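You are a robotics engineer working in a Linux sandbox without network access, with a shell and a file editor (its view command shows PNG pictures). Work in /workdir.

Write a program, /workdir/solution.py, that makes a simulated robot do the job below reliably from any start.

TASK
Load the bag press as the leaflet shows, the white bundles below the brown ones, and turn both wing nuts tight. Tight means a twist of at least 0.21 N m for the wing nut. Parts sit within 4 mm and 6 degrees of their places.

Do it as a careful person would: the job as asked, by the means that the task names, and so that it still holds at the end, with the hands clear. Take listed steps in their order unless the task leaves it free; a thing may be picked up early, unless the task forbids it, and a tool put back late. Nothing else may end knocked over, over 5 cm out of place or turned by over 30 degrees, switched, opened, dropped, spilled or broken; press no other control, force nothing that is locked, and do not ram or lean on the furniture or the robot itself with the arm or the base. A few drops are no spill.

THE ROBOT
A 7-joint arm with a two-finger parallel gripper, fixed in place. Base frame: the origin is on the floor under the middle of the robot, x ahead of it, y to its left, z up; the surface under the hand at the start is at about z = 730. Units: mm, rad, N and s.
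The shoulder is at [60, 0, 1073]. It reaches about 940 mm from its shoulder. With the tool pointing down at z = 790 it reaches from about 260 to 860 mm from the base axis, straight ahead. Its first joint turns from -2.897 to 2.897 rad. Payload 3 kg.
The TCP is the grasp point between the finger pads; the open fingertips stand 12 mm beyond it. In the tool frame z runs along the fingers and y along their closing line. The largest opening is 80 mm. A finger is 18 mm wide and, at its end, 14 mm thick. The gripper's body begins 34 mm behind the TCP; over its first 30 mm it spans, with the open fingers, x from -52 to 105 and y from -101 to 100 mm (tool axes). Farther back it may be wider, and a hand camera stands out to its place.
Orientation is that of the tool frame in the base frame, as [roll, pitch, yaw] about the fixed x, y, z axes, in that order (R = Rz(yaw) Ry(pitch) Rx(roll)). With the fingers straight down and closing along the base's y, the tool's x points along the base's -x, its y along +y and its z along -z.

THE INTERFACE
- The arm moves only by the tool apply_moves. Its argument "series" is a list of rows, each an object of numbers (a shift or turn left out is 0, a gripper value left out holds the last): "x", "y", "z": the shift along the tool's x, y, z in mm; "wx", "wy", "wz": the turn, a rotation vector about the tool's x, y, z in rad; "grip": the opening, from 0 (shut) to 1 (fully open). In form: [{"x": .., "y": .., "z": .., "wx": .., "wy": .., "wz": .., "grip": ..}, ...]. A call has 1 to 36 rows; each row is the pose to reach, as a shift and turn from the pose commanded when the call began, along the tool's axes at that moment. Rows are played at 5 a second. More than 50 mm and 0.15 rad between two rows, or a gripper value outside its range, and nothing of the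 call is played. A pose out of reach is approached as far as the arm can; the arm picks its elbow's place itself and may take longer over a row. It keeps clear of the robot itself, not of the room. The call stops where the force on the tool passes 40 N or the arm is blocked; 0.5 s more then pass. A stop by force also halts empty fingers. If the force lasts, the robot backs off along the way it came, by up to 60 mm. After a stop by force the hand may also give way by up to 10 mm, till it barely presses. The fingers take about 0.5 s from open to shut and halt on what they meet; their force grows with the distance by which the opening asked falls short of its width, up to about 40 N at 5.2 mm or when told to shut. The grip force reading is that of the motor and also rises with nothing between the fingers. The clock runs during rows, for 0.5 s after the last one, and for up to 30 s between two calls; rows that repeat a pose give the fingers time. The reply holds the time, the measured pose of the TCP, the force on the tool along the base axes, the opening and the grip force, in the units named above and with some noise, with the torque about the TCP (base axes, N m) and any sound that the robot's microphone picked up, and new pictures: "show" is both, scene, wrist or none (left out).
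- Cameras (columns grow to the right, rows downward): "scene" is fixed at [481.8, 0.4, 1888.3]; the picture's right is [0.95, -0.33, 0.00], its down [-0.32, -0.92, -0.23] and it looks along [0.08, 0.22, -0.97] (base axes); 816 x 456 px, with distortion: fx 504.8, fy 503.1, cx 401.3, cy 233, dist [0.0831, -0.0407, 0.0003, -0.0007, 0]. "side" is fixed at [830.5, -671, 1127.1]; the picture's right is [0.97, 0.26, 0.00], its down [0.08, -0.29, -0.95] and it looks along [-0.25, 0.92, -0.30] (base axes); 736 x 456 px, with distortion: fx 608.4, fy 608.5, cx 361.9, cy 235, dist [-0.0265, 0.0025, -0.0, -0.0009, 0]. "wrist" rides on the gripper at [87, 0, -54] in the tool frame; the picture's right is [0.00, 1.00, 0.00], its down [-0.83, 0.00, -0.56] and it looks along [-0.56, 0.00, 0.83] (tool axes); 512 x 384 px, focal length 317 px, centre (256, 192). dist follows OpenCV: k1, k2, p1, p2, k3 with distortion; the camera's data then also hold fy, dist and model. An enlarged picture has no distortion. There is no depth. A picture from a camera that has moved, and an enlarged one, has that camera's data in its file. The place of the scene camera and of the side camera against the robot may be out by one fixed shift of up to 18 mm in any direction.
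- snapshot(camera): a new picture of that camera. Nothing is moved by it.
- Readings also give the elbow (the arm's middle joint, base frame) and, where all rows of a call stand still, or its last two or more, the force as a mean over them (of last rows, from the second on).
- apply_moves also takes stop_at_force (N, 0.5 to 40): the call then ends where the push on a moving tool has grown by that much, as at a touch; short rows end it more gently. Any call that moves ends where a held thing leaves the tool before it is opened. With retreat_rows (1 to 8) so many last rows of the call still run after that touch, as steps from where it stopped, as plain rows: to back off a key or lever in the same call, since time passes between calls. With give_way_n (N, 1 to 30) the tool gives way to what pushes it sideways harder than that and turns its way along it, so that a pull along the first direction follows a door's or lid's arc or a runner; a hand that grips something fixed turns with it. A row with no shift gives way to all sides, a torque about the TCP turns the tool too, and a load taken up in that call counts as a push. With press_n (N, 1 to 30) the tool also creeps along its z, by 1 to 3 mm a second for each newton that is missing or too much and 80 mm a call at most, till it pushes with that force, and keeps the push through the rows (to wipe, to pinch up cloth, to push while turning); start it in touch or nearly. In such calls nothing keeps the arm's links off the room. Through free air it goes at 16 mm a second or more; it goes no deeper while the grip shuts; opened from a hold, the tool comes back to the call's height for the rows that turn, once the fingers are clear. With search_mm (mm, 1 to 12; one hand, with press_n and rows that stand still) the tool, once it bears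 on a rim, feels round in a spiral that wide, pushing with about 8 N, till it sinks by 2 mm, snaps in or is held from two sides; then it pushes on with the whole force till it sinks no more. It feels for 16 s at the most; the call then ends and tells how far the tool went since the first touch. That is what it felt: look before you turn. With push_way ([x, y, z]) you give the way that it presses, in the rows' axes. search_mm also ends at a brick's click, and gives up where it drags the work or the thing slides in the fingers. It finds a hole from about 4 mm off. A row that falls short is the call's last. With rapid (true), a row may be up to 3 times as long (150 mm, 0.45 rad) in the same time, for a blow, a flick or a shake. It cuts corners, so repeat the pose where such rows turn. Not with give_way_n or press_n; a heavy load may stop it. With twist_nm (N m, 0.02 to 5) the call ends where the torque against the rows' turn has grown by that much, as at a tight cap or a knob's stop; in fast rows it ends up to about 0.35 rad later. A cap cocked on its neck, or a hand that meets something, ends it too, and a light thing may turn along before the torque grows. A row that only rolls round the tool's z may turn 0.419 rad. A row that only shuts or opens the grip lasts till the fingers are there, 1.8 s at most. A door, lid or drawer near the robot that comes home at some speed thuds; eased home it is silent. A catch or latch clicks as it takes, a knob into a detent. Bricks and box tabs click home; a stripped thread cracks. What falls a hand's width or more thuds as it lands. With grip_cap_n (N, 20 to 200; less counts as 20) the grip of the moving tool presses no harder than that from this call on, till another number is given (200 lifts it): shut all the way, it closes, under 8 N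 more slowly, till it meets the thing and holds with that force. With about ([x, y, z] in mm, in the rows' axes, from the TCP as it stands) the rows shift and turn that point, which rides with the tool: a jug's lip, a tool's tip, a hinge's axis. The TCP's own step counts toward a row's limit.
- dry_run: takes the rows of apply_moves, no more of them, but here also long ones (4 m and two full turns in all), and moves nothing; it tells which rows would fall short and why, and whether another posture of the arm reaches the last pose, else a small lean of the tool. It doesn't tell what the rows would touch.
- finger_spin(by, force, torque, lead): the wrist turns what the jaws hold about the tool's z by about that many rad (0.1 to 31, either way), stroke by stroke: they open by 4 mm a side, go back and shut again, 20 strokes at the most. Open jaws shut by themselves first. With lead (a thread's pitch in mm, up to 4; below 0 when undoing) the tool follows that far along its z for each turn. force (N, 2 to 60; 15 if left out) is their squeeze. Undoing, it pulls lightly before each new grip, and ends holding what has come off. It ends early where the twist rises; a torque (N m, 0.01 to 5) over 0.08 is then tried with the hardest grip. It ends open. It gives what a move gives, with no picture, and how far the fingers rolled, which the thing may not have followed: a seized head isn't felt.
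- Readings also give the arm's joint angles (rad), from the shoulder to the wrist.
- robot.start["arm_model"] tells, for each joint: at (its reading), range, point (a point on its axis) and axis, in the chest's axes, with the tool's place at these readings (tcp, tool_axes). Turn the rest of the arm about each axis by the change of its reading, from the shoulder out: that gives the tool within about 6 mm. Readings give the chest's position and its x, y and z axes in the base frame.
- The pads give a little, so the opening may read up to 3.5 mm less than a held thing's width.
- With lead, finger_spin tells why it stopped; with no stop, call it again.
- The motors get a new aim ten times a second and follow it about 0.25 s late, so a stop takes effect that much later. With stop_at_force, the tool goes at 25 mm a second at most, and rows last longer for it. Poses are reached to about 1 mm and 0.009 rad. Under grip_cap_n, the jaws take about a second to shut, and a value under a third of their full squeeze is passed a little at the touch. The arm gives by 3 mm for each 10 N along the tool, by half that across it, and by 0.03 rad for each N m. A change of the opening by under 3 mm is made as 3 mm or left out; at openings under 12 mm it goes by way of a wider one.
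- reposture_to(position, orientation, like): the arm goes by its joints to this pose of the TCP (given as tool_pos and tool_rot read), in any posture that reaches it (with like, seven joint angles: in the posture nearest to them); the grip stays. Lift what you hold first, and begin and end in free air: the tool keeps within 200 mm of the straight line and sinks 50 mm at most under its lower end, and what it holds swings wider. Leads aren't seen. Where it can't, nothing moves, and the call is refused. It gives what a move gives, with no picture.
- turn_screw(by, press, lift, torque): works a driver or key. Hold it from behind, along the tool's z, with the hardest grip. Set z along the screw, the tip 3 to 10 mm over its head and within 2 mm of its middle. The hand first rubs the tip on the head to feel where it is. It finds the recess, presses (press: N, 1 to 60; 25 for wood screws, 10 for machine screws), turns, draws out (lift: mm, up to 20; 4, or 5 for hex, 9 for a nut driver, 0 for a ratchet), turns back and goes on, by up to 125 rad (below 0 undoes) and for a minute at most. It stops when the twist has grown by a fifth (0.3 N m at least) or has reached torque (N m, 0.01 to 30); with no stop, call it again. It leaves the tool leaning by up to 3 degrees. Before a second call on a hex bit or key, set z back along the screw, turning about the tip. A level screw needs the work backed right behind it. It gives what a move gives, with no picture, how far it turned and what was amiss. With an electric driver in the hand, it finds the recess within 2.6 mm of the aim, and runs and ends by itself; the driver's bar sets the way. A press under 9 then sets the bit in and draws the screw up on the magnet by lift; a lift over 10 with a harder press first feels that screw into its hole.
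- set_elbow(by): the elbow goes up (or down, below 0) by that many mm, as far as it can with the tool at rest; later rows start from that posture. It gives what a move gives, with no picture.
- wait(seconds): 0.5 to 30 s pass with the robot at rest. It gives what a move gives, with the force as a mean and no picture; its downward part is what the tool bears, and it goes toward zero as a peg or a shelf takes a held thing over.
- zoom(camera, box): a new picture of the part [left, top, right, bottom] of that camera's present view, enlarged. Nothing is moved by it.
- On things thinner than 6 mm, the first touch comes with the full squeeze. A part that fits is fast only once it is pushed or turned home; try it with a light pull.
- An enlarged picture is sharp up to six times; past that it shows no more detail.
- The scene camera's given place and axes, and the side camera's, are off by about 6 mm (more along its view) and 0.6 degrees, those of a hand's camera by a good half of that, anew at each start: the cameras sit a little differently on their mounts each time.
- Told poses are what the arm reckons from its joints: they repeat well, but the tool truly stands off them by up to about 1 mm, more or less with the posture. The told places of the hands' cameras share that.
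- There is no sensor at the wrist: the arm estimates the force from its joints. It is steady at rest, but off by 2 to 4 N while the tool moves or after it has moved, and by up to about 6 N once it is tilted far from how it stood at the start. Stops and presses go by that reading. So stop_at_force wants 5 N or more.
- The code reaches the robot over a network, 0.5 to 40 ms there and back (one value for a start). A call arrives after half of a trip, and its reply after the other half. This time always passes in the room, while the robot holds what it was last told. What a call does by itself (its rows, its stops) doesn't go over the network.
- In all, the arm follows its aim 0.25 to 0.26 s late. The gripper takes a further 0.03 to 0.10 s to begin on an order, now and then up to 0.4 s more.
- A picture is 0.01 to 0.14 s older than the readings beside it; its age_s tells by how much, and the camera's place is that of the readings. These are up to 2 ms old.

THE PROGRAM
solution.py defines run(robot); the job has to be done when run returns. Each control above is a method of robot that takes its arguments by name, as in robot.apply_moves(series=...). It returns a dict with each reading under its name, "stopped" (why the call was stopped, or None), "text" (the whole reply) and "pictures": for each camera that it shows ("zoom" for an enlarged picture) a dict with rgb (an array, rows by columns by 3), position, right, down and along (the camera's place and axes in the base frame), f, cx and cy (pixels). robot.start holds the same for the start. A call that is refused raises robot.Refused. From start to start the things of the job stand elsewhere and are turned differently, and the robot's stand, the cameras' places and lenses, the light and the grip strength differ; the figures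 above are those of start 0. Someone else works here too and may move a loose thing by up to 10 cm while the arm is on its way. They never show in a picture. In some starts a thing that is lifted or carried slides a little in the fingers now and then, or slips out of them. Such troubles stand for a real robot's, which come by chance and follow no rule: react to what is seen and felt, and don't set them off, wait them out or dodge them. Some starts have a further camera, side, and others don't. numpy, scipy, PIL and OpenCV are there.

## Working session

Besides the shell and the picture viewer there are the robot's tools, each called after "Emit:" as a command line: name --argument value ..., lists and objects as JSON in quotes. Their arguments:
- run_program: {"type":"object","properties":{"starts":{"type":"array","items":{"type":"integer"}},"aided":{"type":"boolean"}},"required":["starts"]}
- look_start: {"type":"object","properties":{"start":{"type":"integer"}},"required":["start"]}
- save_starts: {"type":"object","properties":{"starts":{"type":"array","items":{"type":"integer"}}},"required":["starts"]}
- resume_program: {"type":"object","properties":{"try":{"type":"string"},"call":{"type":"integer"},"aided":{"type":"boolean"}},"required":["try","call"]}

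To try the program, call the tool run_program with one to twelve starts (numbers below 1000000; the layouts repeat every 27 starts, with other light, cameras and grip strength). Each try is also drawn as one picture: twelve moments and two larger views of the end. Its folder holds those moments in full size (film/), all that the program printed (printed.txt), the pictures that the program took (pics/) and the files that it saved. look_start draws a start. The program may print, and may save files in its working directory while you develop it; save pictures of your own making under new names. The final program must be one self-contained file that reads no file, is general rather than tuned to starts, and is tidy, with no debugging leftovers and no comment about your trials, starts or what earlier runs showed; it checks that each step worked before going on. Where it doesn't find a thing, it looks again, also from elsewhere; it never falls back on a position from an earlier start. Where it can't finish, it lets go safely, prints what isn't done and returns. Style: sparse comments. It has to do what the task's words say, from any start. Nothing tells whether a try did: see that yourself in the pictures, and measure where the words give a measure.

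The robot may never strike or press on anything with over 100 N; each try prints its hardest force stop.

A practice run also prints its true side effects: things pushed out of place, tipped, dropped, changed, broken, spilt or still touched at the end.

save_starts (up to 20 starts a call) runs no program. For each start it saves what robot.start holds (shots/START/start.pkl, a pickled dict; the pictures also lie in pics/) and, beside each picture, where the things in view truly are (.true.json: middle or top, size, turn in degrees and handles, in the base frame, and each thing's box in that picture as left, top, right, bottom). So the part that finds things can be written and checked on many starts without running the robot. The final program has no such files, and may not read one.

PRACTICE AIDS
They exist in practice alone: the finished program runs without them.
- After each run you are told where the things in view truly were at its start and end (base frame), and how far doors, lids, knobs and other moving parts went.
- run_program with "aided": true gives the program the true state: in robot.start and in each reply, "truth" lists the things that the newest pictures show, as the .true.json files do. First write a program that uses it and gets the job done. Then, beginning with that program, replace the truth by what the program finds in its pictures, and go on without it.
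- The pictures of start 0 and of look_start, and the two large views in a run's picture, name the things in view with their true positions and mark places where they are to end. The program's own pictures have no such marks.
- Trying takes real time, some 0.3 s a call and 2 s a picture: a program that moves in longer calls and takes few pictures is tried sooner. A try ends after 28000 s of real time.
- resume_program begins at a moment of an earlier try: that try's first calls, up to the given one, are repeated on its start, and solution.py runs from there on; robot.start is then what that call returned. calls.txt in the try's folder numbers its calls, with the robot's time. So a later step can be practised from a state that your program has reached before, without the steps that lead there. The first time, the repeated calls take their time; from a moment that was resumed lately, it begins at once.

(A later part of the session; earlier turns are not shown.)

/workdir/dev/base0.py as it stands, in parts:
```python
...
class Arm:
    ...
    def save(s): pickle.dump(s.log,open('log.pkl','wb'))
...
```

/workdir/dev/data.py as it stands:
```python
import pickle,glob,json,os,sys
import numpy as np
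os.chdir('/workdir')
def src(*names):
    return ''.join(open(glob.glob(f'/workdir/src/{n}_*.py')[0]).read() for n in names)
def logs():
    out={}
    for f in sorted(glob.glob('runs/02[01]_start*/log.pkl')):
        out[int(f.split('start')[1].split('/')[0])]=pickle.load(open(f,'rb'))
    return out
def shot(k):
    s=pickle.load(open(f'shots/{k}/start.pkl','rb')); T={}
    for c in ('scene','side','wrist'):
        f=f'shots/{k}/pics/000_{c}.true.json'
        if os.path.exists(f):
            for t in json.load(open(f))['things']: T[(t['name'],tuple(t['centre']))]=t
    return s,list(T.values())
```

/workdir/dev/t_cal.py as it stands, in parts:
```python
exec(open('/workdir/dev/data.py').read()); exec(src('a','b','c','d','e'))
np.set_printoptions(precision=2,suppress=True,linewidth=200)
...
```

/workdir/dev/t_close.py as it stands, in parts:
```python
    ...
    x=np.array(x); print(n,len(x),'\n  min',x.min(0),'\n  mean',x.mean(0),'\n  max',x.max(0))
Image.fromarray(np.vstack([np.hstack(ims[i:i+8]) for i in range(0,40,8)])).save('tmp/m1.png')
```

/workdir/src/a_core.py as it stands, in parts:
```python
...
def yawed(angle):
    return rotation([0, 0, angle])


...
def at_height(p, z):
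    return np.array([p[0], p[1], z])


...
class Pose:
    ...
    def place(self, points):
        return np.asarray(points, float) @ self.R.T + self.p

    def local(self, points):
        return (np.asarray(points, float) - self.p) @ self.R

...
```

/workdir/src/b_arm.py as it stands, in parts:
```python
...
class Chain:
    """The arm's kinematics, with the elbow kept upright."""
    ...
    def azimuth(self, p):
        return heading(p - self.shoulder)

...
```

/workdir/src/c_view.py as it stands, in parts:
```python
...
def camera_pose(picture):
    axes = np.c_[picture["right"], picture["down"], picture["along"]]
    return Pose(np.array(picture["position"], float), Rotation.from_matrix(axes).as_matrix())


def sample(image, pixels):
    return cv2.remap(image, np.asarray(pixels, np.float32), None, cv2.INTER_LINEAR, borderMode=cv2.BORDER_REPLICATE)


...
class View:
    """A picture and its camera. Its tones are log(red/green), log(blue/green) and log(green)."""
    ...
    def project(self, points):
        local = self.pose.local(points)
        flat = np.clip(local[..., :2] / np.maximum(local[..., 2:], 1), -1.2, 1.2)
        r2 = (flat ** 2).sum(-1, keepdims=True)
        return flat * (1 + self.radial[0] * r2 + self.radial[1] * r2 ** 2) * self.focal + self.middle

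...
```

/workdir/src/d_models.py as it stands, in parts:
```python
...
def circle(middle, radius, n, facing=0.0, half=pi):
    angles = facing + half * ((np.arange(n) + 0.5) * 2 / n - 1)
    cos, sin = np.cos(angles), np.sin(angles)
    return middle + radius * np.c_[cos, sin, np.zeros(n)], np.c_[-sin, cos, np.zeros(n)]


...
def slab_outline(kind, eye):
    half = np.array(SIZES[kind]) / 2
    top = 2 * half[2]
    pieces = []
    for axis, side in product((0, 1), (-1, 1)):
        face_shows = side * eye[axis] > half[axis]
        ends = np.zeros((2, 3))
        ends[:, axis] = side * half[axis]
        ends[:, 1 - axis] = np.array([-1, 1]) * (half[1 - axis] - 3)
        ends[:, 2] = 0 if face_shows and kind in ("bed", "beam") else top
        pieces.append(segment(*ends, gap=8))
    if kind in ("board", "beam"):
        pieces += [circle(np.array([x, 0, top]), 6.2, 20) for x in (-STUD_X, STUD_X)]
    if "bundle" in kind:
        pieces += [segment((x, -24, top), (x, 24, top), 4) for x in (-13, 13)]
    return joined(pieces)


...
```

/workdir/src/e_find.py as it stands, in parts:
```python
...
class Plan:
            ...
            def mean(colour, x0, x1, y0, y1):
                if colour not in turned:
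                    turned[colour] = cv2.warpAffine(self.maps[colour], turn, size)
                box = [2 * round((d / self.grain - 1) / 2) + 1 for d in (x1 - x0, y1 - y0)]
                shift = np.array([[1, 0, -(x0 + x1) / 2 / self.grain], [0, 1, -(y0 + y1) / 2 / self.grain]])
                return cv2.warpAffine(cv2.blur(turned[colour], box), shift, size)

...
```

View /workdir/start0/pics/000_scene.png

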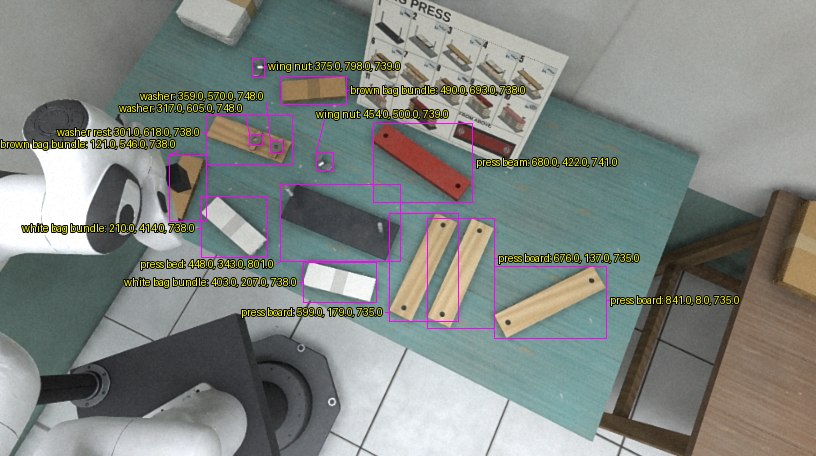

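View /workdir/start0/pics/000_side.png

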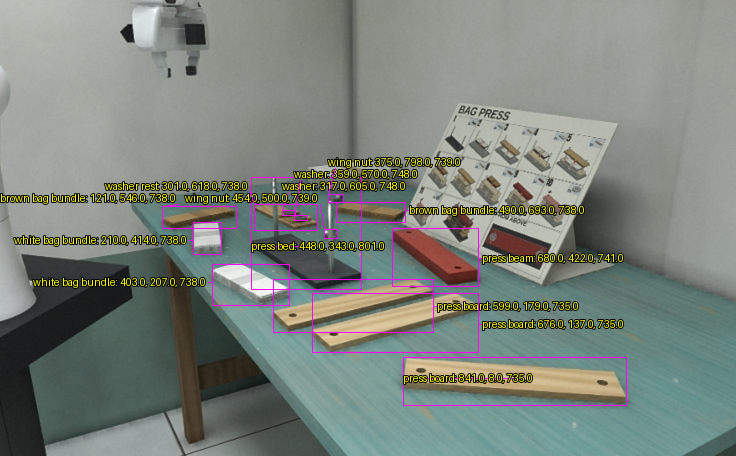

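```bash
cd /workdir; cat dev/base0.py; cat dev/e15.py; cat dev/e14.py | head -80; python3 -c "
import json
for t in json.load(open('shots/0/pics/000_scene.true.json'))['things']: print(t)
"
```

```text
import numpy as np, cv2, math, pickle
from math import radians as rad, pi
from scipy.spatial.transform import Rotation as Rot

def rotm(v): return Rot.from_rotvec(v).as_matrix()
def rotv(R): return Rot.from_matrix(R).as_rotvec()
def Rz(a): return rotm([0,0,a])
def unit(a): return np.array([math.cos(a),math.sin(a),0.])
UP=np.array([0,0,1.])
def down(a):
    c,s=math.cos(a),math.sin(a)
    return np.array([[c,s,0],[s,-c,0],[0,0,-1.]])
def azim(p): return math.atan2(p[1],p[0]-60)
def relhead(h,p): return (h-azim(p)-rad(45))%(2*pi)+rad(45)

class Arm:
    def __init__(s, robot):
        s.r=robot; s.take(robot.start); s.log=[]; s.cp,s.cR=s.p.copy(),s.R.copy()
    def take(s, o):
        if 'tool_pos' in o:
            s.o=o; s.p=np.array(o['tool_pos'],float); s.R=Rot.from_euler('xyz',o['tool_rot']).as_matrix(); s.q=np.array(o['joint angles'])
        return o
    def sync(s): s.cp,s.cR=s.p.copy(),s.R.copy()
    def show(s,tag):
        o=s.o
        print(tag,'p',s.p,'e',np.round(s.p-s.cp,1),np.round(rotv(s.R@s.cR.T),3),'F',o['force'],o['ft_torque'],'op',o['opening'],o['grip_force'],'q',np.round(s.q,1),'t',o['time_s'],(o['stopped'] or '')[:40],o.get('sound',''))
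    def path(s,poses,grip=None,tag='go',**kw):
        while poses:
            part,poses=poses[:36],poses[36:]
            rows=[dict(zip(('x','y','z','wx','wy','wz'),map(float,np.r_[s.cR.T@(p-s.cp),rotv(s.cR.T@R)]))) for p,R in part]
            if grip is not None: rows[0]['grip']=grip/80
            o=s.take(s.r.apply_moves(series=rows,**kw))
            s.cp,s.cR=part[-1]
            s.show(tag)
            if o['stopped'] or np.linalg.norm(s.p-s.cp)>6: s.sync(); break
            if 'stop_at_force' not in kw:
                s.cp=s.cp+.4*(s.p-s.cp); s.cR=rotm(.4*rotv(s.R@s.cR.T))@s.cR
        return o
    def go(s,p,R=None,step=40,turn=0.13,**kw):
        R=s.cR if R is None else R; p=np.array(p,float)
        w=rotv(s.cR.T@R)
        n=max(1,math.ceil(np.linalg.norm(p-s.cp)/step),math.ceil(np.linalg.norm(w)/turn))
        return s.path([(s.cp+(p-s.cp)*i/n,s.cR@rotm(w*i/n)) for i in range(1,n+1)]+[(p,R)],**kw)
    def travel(s,p,h,**kw):
        p=np.array(p,float)
        h0=math.atan2(s.cR[1,0],s.cR[0,0]); r0,r1=relhead(h0,s.cp),relhead(h,p)
        dh=r1+azim(p)-r0-azim(s.cp)
        n=max(1,math.ceil(np.linalg.norm(p-s.cp)/40),math.ceil(abs(dh)/0.13))
        w=rotv(s.cR.T@down(h0))
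        n=max(n,math.ceil(math.hypot(dh,np.linalg.norm(w))/.13))
        return s.path([(s.cp+(p-s.cp)*i/n,Rz(dh*i/n)@s.cR@rotm(w*i/n)) for i in range(1,n+1)]+[(p,down(h))],**kw)
    def grip(s,mm,n=2,**kw):
        o=s.take(s.r.apply_moves(series=[{'grip':mm/80}]*n,**kw)); s.show('grip')
        return o
    def snap(s,cam='wrist'):
        o=s.r.snapshot(camera=cam); pic=o['pictures'][cam]
        s.log.append(dict(pic=pic,p=s.p.copy(),R=s.R.copy(),op=s.o['opening']))
        return pic
    def zoom(s,box,cam='wrist'):
        o=s.r.zoom(camera=cam,box=[int(b) for b in box]); pic=o['pictures']['zoom']
        s.log.append(dict(pic=pic,p=s.p.copy(),R=s.R.copy(),op=s.o['opening']))
        return pic
    def zoom_at(s,pic,P,mm,cam='wrist'):
        d=np.array(P)-pic['position']; z=d@pic['along']
        u=pic['cx']+pic['f']*(d@pic['right'])/z; v=pic['cy']+pic['f']*(d@pic['down'])/z
        H,W=pic['rgb'].shape[:2]
        h=max(mm*pic['f']/z,H/12); w=h*W/H
        return s.zoom([max(0,u-w),max(0,v-h),min(W,u+w),min(H,v+h)],cam)
    def save(s): pickle.dump(s.log,open('log.pkl','wb'))
    def dry(s,poses):
        rows=[dict(zip(('x','y','z','wx','wy','wz'),map(float,np.r_[s.cR.T@(p-s.cp),rotv(s.cR.T@R)]))) for p,R in poses]
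        return s.r.dry_run(series=rows)['text']
    def roll(s,ang,dz=0,step=0.4,**kw):
        n=max(1,math.ceil(abs(ang)/step))
        rows=[dict(wz=ang*i/n,z=dz*i/n) for i in range(1,n+1)]
        o=s.take(s.r.apply_moves(series=rows,**kw))
        s.cp=s.cp+s.cR[:,2]*dz; s.cR=s.cR@rotm([0,0,ang])
        s.show('roll')
        if o['stopped'] or 'press_n' in kw: s.sync()
        return o
def run(robot):
    a=Arm(robot); S=a.snap('side')
    a.show=lambda tag:None
    C=np.array([447.6,342.2,0.]); H=rad(-42)
    P=[C-108*unit(H),C+108*unit(H)]
    hs=[rad(159+90),rad(187+90)]
    z=[868+14.5,865+14.5]
    done=[0,0]
    for k in range(22):
        i=k%2 if k>3 else 0
        h=hs[i]+pi
        if not 195<math.degrees(relhead(h,P[i]))<375: h=hs[i]
        a.travel(P[i]+915*UP,h,grip=62); a.go(P[i]+z[i]*UP); a.grip(0)
        T=[]; t0=a.o['ft_torque'][2]; op=a.o['opening']
        n=2 if k<6 else 10
        for j in range(n):
            o=a.roll(pi/n,dz=.75/n,step=.16,twist_nm=0.6); T.append(o['ft_torque'][2])
            if o['stopped'] or T[-1]>.55: print(o['stopped'], set(o)-set(robot.start)); done[i]+=1; break
        print(i,round(a.p[2],1),op,a.o['opening'],t0,T,a.o['force'],round(math.degrees(math.atan2(a.R[1,0],a.R[0,0]))))
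        hs[i]=math.atan2(a.R[1,0],a.R[0,0]); z[i]-=.75
        a.grip(62); 
        if k>5: a.zoom([128,192,384,384])
        a.go(a.cp+35*UP)
        if min(done)>=2: break
    a.zoom_at(S,C+840*UP,90,'side')
    a.save()
def run(robot):
    a=Arm(robot); S=a.snap('side')
    a.show=lambda tag:None
    C=np.array([447.6,342.7,0.]); H=rad(-42)
    P=[C-108*unit(H),C+108*unit(H)]; hs=[rad(159-90-180+90+180-180),rad(10)]
    hs=[rad(159.6-360+180+360-180-180+180),rad(10)]
    hs=[rad(159.6),rad(190)]
    z=[886.5,883.]
    for k in range(22):
        i=k%2 if k>4 else 0
        h=hs[i]+pi
        if not 180<math.degrees(relhead(h,P[i]))<375: h=hs[i]
        a.travel(P[i]+910*UP,h,grip=62); a.go(P[i]+z[i]*UP); a.grip(0)
        T=[]; t0=a.o['ft_torque'][2]; h0=math.atan2(a.R[1,0],a.R[0,0])
        for j in range(4):
            o=a.roll(pi/4,dz=.19,step=.2,twist_nm=1.5); T.append(o['ft_torque'][2])
            if o['stopped'] or o.get('sound'): print(o['stopped'],o.get('sound')); break
        print(i,round(a.p[2],1),a.o['opening'],t0,T,a.o['force'])
        hs[i]=math.atan2(a.R[1,0],a.R[0,0]); z[i]-=.75
        a.grip(62); a.go(a.cp+30*UP)
    a.zoom_at(S,C+840*UP,90,'side')
    a.save()
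{'name': 'press bed', 'centre': [448.0, 343.0, 801.0], 'size': [270.0, 90.0, 143.0], 'yaw': -42.0, 'tilt': 0, 'foot_top_z': [730.0, 872.0], 'box': [280, 184, 400, 261]}
{'name': 'white bag bundle', 'centre': [210.0, 414.0, 738.0], 'size': [160.0, 54.0, 16.0], 'yaw': -60.0, 'tilt': 0, 'foot_top_z': [730.0, 746.0], 'box': [201, 196, 267, 257]}
{'name': 'press board', 'centre': [599.0, 179.0, 735.0], 'size': [256.0, 56.0, 10.0], 'yaw': 45.0, 'tilt': 0, 'foot_top_z': [730.0, 740.0], 'box': [389, 213, 458, 321]}
{'name': 'white bag bundle', 'centre': [403.0, 207.0, 738.0], 'size': [160.0, 54.0, 16.0], 'yaw': 147.0, 'tilt': 0, 'foot_top_z': [730.0, 746.0], 'box': [303, 262, 376, 302]}
{'name': 'press board', 'centre': [676.0, 137.0, 735.0], 'size': [256.0, 56.0, 10.0], 'yaw': 46.0, 'tilt': 0, 'foot_top_z': [730.0, 740.0], 'box': [427, 218, 494, 328]}
{'name': 'brown bag bundle', 'centre': [490.0, 693.0, 738.0], 'size': [160.0, 54.0, 16.0], 'yaw': 166.0, 'tilt': 0, 'foot_top_z': [730.0, 746.0], 'box': [281, 76, 346, 104]}
{'name': 'press board', 'centre': [841.0, 8.0, 735.0], 'size': [256.0, 56.0, 10.0], 'yaw': -173.0, 'tilt': 0, 'foot_top_z': [730.0, 740.0], 'box': [494, 266, 606, 338]}
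{'name': 'brown bag bundle', 'centre': [121.0, 546.0, 738.0], 'size': [160.0, 54.0, 16.0], 'yaw': 57.0, 'tilt': 0, 'foot_top_z': [730.0, 746.0], 'box': [169, 155, 206, 221]}
{'name': 'press beam', 'centre': [680.0, 422.0, 741.0], 'size': [256.0, 56.0, 22.0], 'yaw': -56.0, 'tilt': 0, 'foot_top_z': [730.0, 752.0], 'box': [373, 123, 472, 202]}
{'name': 'washer', 'centre': [317.0, 605.0, 748.0], 'size': [30.0, 29.0, 4.0], 'yaw': -40.0, 'tilt': 0, 'foot_top_z': [746.0, 750.0], 'box': [249, 134, 262, 145]}
{'name': 'washer', 'centre': [359.0, 570.0, 748.0], 'size': [30.0, 29.0, 4.0], 'yaw': -40.0, 'tilt': 0, 'foot_top_z': [746.0, 750.0], 'box': [270, 141, 282, 153]}
{'name': 'wing nut', 'centre': [454.0, 500.0, 739.0], 'size': [18.0, 50.0, 26.0], 'yaw': 19.0, 'tilt': 90, 'foot_top_z': [730.0, 748.0], 'box': [316, 152, 333, 170]}
{'name': 'wing nut', 'centre': [375.0, 798.0, 739.0], 'size': [18.0, 50.0, 26.0], 'yaw': 161.0, 'tilt': 90, 'foot_top_z': [730.0, 748.0], 'box': [252, 58, 264, 77]}
{'name': 'washer rest', 'centre': [301.0, 618.0, 738.0], 'size': [200.0, 60.0, 16.0], 'yaw': -40.0, 'tilt': 0, 'foot_top_z': [730.0, 746.0], 'box': [206, 115, 292, 164]}
```

```bash
cd /workdir; cat > dev/t_lay.py <<'EOF'
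exec(open('/workdir/dev/data.py').read()); exec(src('a','b','c','d','e'))
COL={'press bed':(60,60,60),'white bag bundle':(255,255,255),'brown bag bundle':(150,100,50),'press board':(230,190,120),'press beam':(200,30,30),'washer rest':(120,120,0),'washer':(0,0,255),'wing nut':(255,0,255),'leaflet':(0,0,0)}
ims=[]
for k in range(27):
    s,T=shot(k); c=Chain(s)
    bed=[t for t in T if t['name']=='press bed'][0]; az=c.azimuth(np.array(bed['centre']))
    im=np.full((260,400,3),(90,160,150),np.uint8); S=0.27
    def px(p):
        q=yawed(-az)@(np.array([p[0],p[1],0])-at_height(c.shoulder,0)); return np.array([200-q[1]*S,290-q[0]*S])
    for r in (794,880): cv2.circle(im,(200,290),int(r*S),(0,0,0),1)
    for t in T:
        P=Pose(np.array(t['centre'],float),yawed(radians(t['yaw']))); x,y=np.array(t['size'][:2])/2
        pts=np.array([px(p) for p in P.place([[x,y,0],[-x,y,0],[-x,-y,0],[x,-y,0]])])
        cv2.fillPoly(im,[np.int32(pts*16)],COL.get(t['name'],(0,255,0)),cv2.LINE_AA,4)
    for t in T:
        if t['name'] in('washer','wing nut'): cv2.circle(im,tuple(int(v) for v in px(t['centre'])),4,COL[t['name']],-1)
    cv2.putText(im,f"{k} az{math.degrees(az):.0f} n{len(T)}",(3,14),0,.5,(0,0,0)); ims.append(im)
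ims+= [ims[0]*0]*3
from PIL import Image
Image.fromarray(np.vstack([np.hstack(ims[i:i+5]) for i in range(0,30,5)])).save('tmp/m1.png')
EOF
python3 dev/t_lay.py
```

```text
(no output)
```

View /workdir/tmp/m1.png

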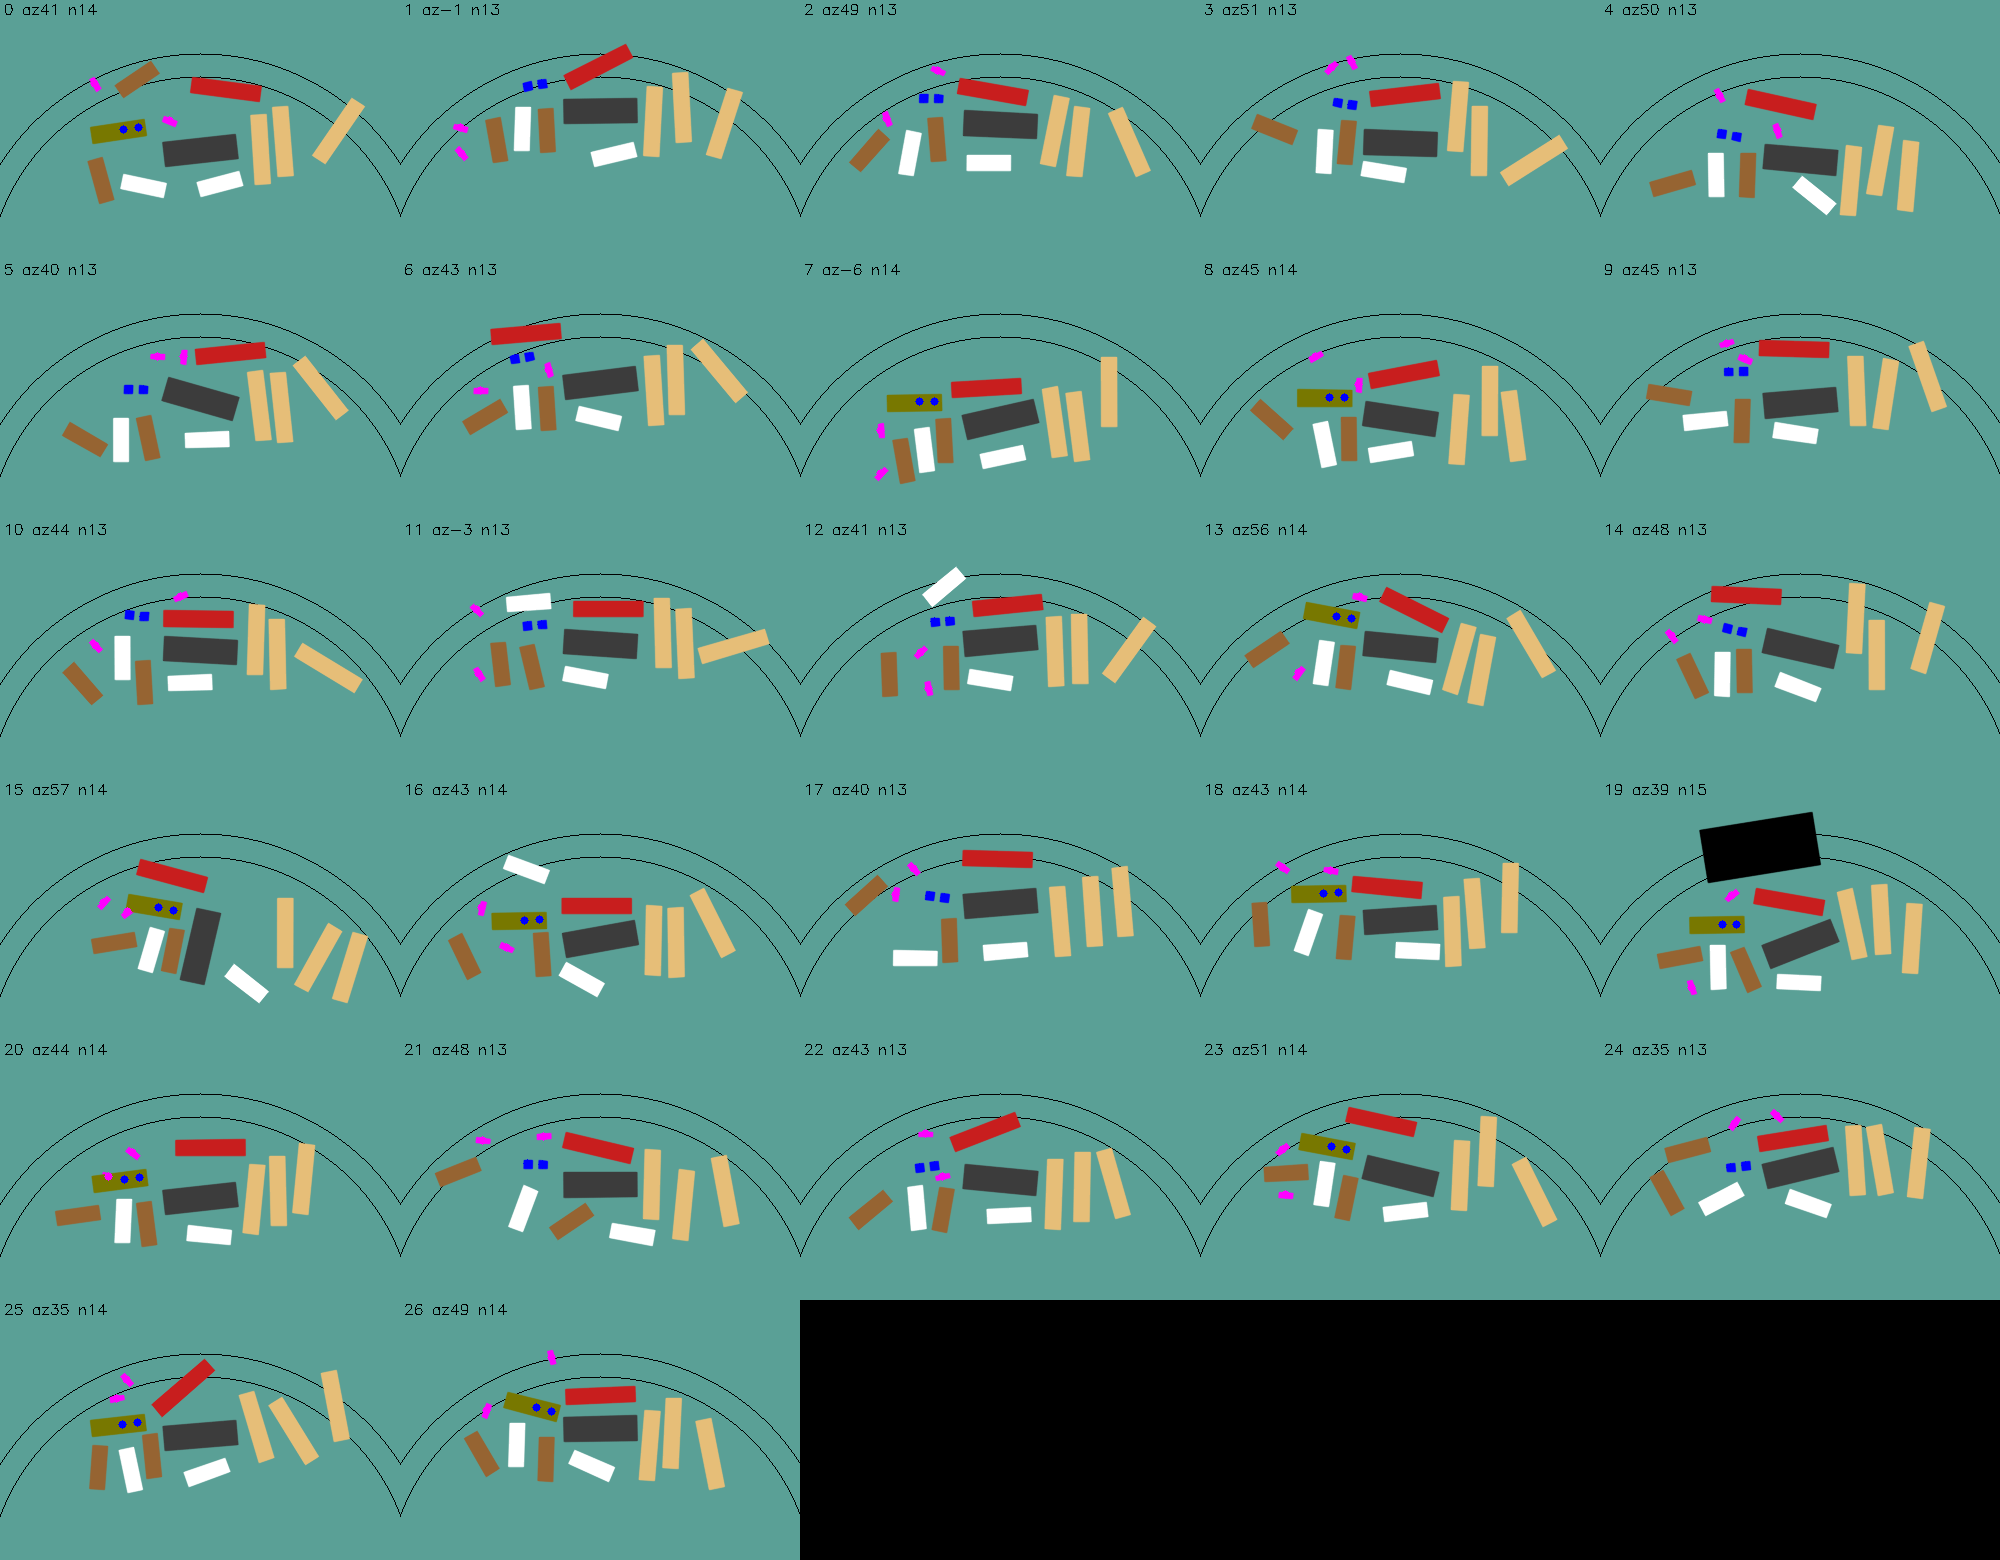

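```bash
cd /workdir; cat > dev/t_bun.py <<'EOF'
__name__='x'; exec(open('/workdir/dev/t_cal.py').read())
from PIL import Image
L=logs(); C=pickle.load(open('tmp/cal.pkl','rb')); ims=[]
for k,log in list(L.items())[:4]:
    bp,bR,cp,cR=C[k]; c=Pose(cp,cR); T=log[0]['truth']
    bias=np.mean([camera_pose(l['pic']).p-Pose(l['p'],l['R']).place([86.6,0,-54.3]) for l in log[1:]],0)
    for l in log[1:]:
        tag=l['tag']
        if 'bundle' not in tag: continue
        v=View(l['pic'],c)
        t=min([t for t in T if t['name']==tag],key=lambda t:np.linalg.norm(v.project(np.array(t['centre']))-v.size/2))
        P=Pose(at_height(t['centre'],746)+bias,yawed(radians(t['yaw'])))
        if P.local(v.pose.p)[0]<0: P=P@Pose(np.zeros(3),yawed(pi))
        x,y=np.meshgrid(np.arange(-100,100,.45),np.arange(-42,42,.45))
        im=sample(np.float32(l['pic']['rgb']),v.project(P.place(np.dstack([x,y,0*x])))).clip(0,255).astype(np.uint8)
        for a in(-80,-13,13,80):
            for b in(-27,27): cv2.circle(im,(int((a+100)/.45),int((b+42)/.45)),2,(255,0,255),-1)
        ims.append(im)
Image.fromarray(np.vstack([np.hstack(ims[i:i+4]) for i in range(0,16,4)])).save('tmp/m1.png')
EOF
python3 dev/t_bun.py
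```

```text
(no output)
```

View /workdir/tmp/m1.png

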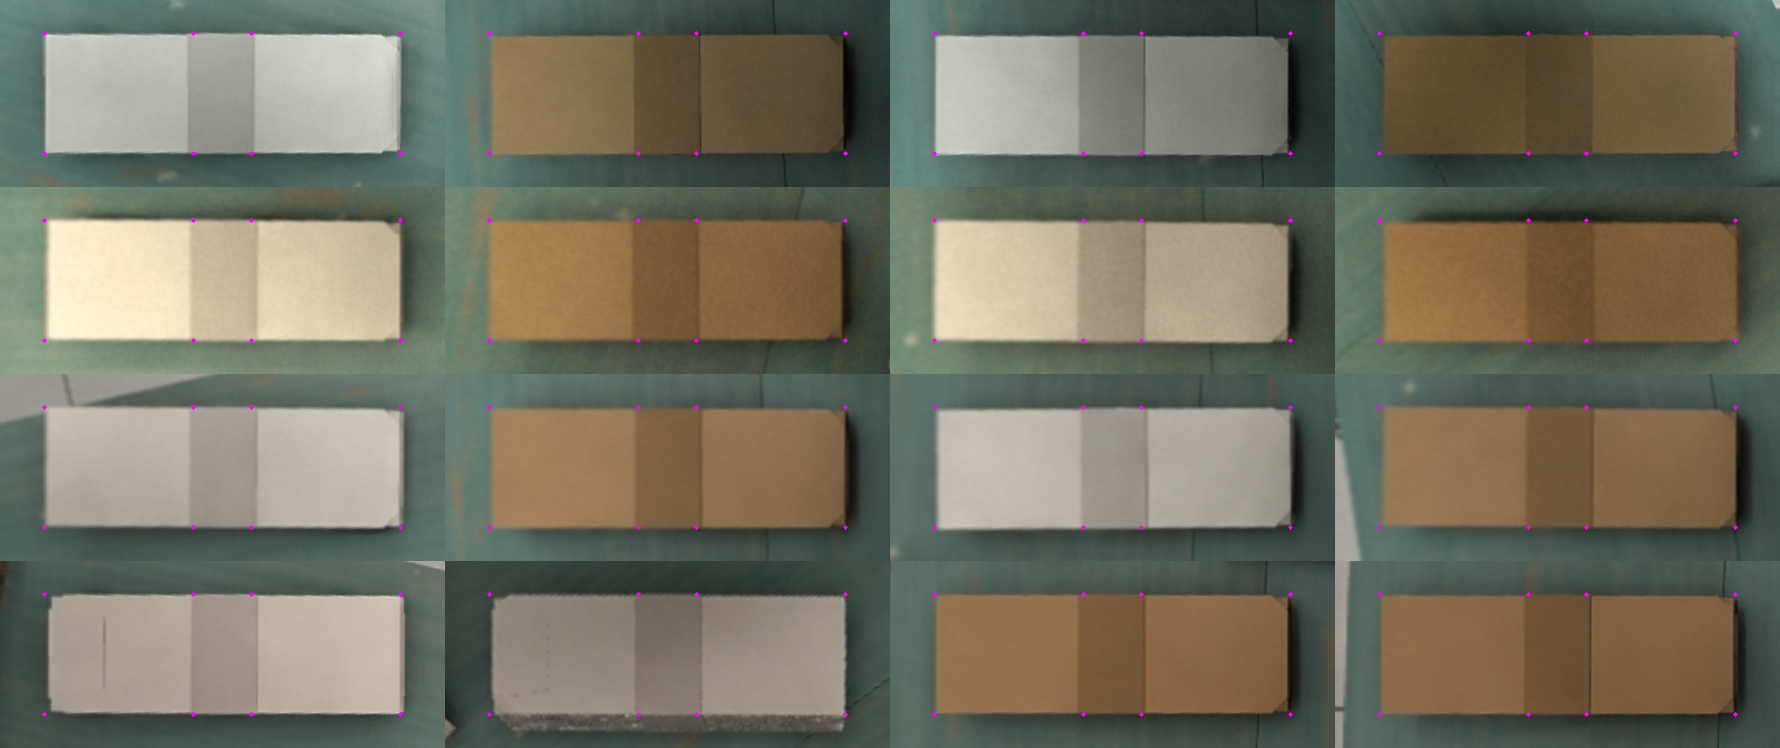

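```bash
cd /workdir; python3 - <<'EOF'
s=open('src/d_models.py').read()
s=s.replace('''ends[:, 2] = 0 if face_shows and kind in ("bed", "beam") else top''','''ends[:, 2] = 0 if face_shows and kind != "board" else top''')
s=s.replace("for x in (-13, 13)]","for x in (-15, 15)]")
open('src/d_models.py','w').write(s)
EOF
python3 dev/t_close.py
```

```text
stud 20 
  min [-0.09 -0.26  0.    0.5 ] 
  mean [0.62 0.63 0.   0.7 ] 
  max [1.78 1.71 0.   0.82]
board 30 
  min [-1.2  -0.67 -0.29 -0.46  0.79  0.66  0.09  0.25] 
  mean [-0.26  0.33 -0.09  0.02  0.92  0.89  0.72  0.3 ] 
  max [0.68 1.58 0.1  0.5  0.98 0.99 1.66 0.34]
white bundle 20 
  min [-0.95 -0.5  -0.3  -0.34  0.82  0.62  0.36  0.25] 
  mean [ 0.07  0.2  -0.13  0.15  0.94  0.78  1.01  0.29] 
  max [1.22 1.3  0.06 0.79 0.96 0.87 1.99 0.34]
beam 10 
  min [-1.08 -1.53 -0.23 -0.44  0.85  0.79  0.42  0.25] 
  mean [ 0.19 -0.05 -0.09 -0.06  0.89  0.89  1.    0.29] 
  max [1.45 0.86 0.09 0.38 0.94 0.96 1.85 0.32]
washer 20 
  min [-1.13 -1.08 -0.19  0.77  0.36] 
  mean [-0.2  -0.15 -0.03  0.85  0.47] 
  max [0.95 0.64 0.12 0.89 0.57]
brown bundle 20 
  min [-1.13 -1.2  -0.31 -0.88  0.85  0.72  0.33  0.25] 
  mean [ 0.21 -0.09 -0.13 -0.14  0.93  0.78  1.1   0.28] 
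  max [1.58 0.86 0.04 0.58 0.97 0.86 4.58 0.32]
nut 40 
  min [ -2.22  -0.76  -5.14  -0.99 -15.95   0.67   0.2    0.18] 
  mean [-0.46  0.47  1.    0.68  1.61  0.82  0.28  0.21] 
  max [ 0.98  4.16  5.37  3.49 15.01  0.91  0.36  0.23]
```

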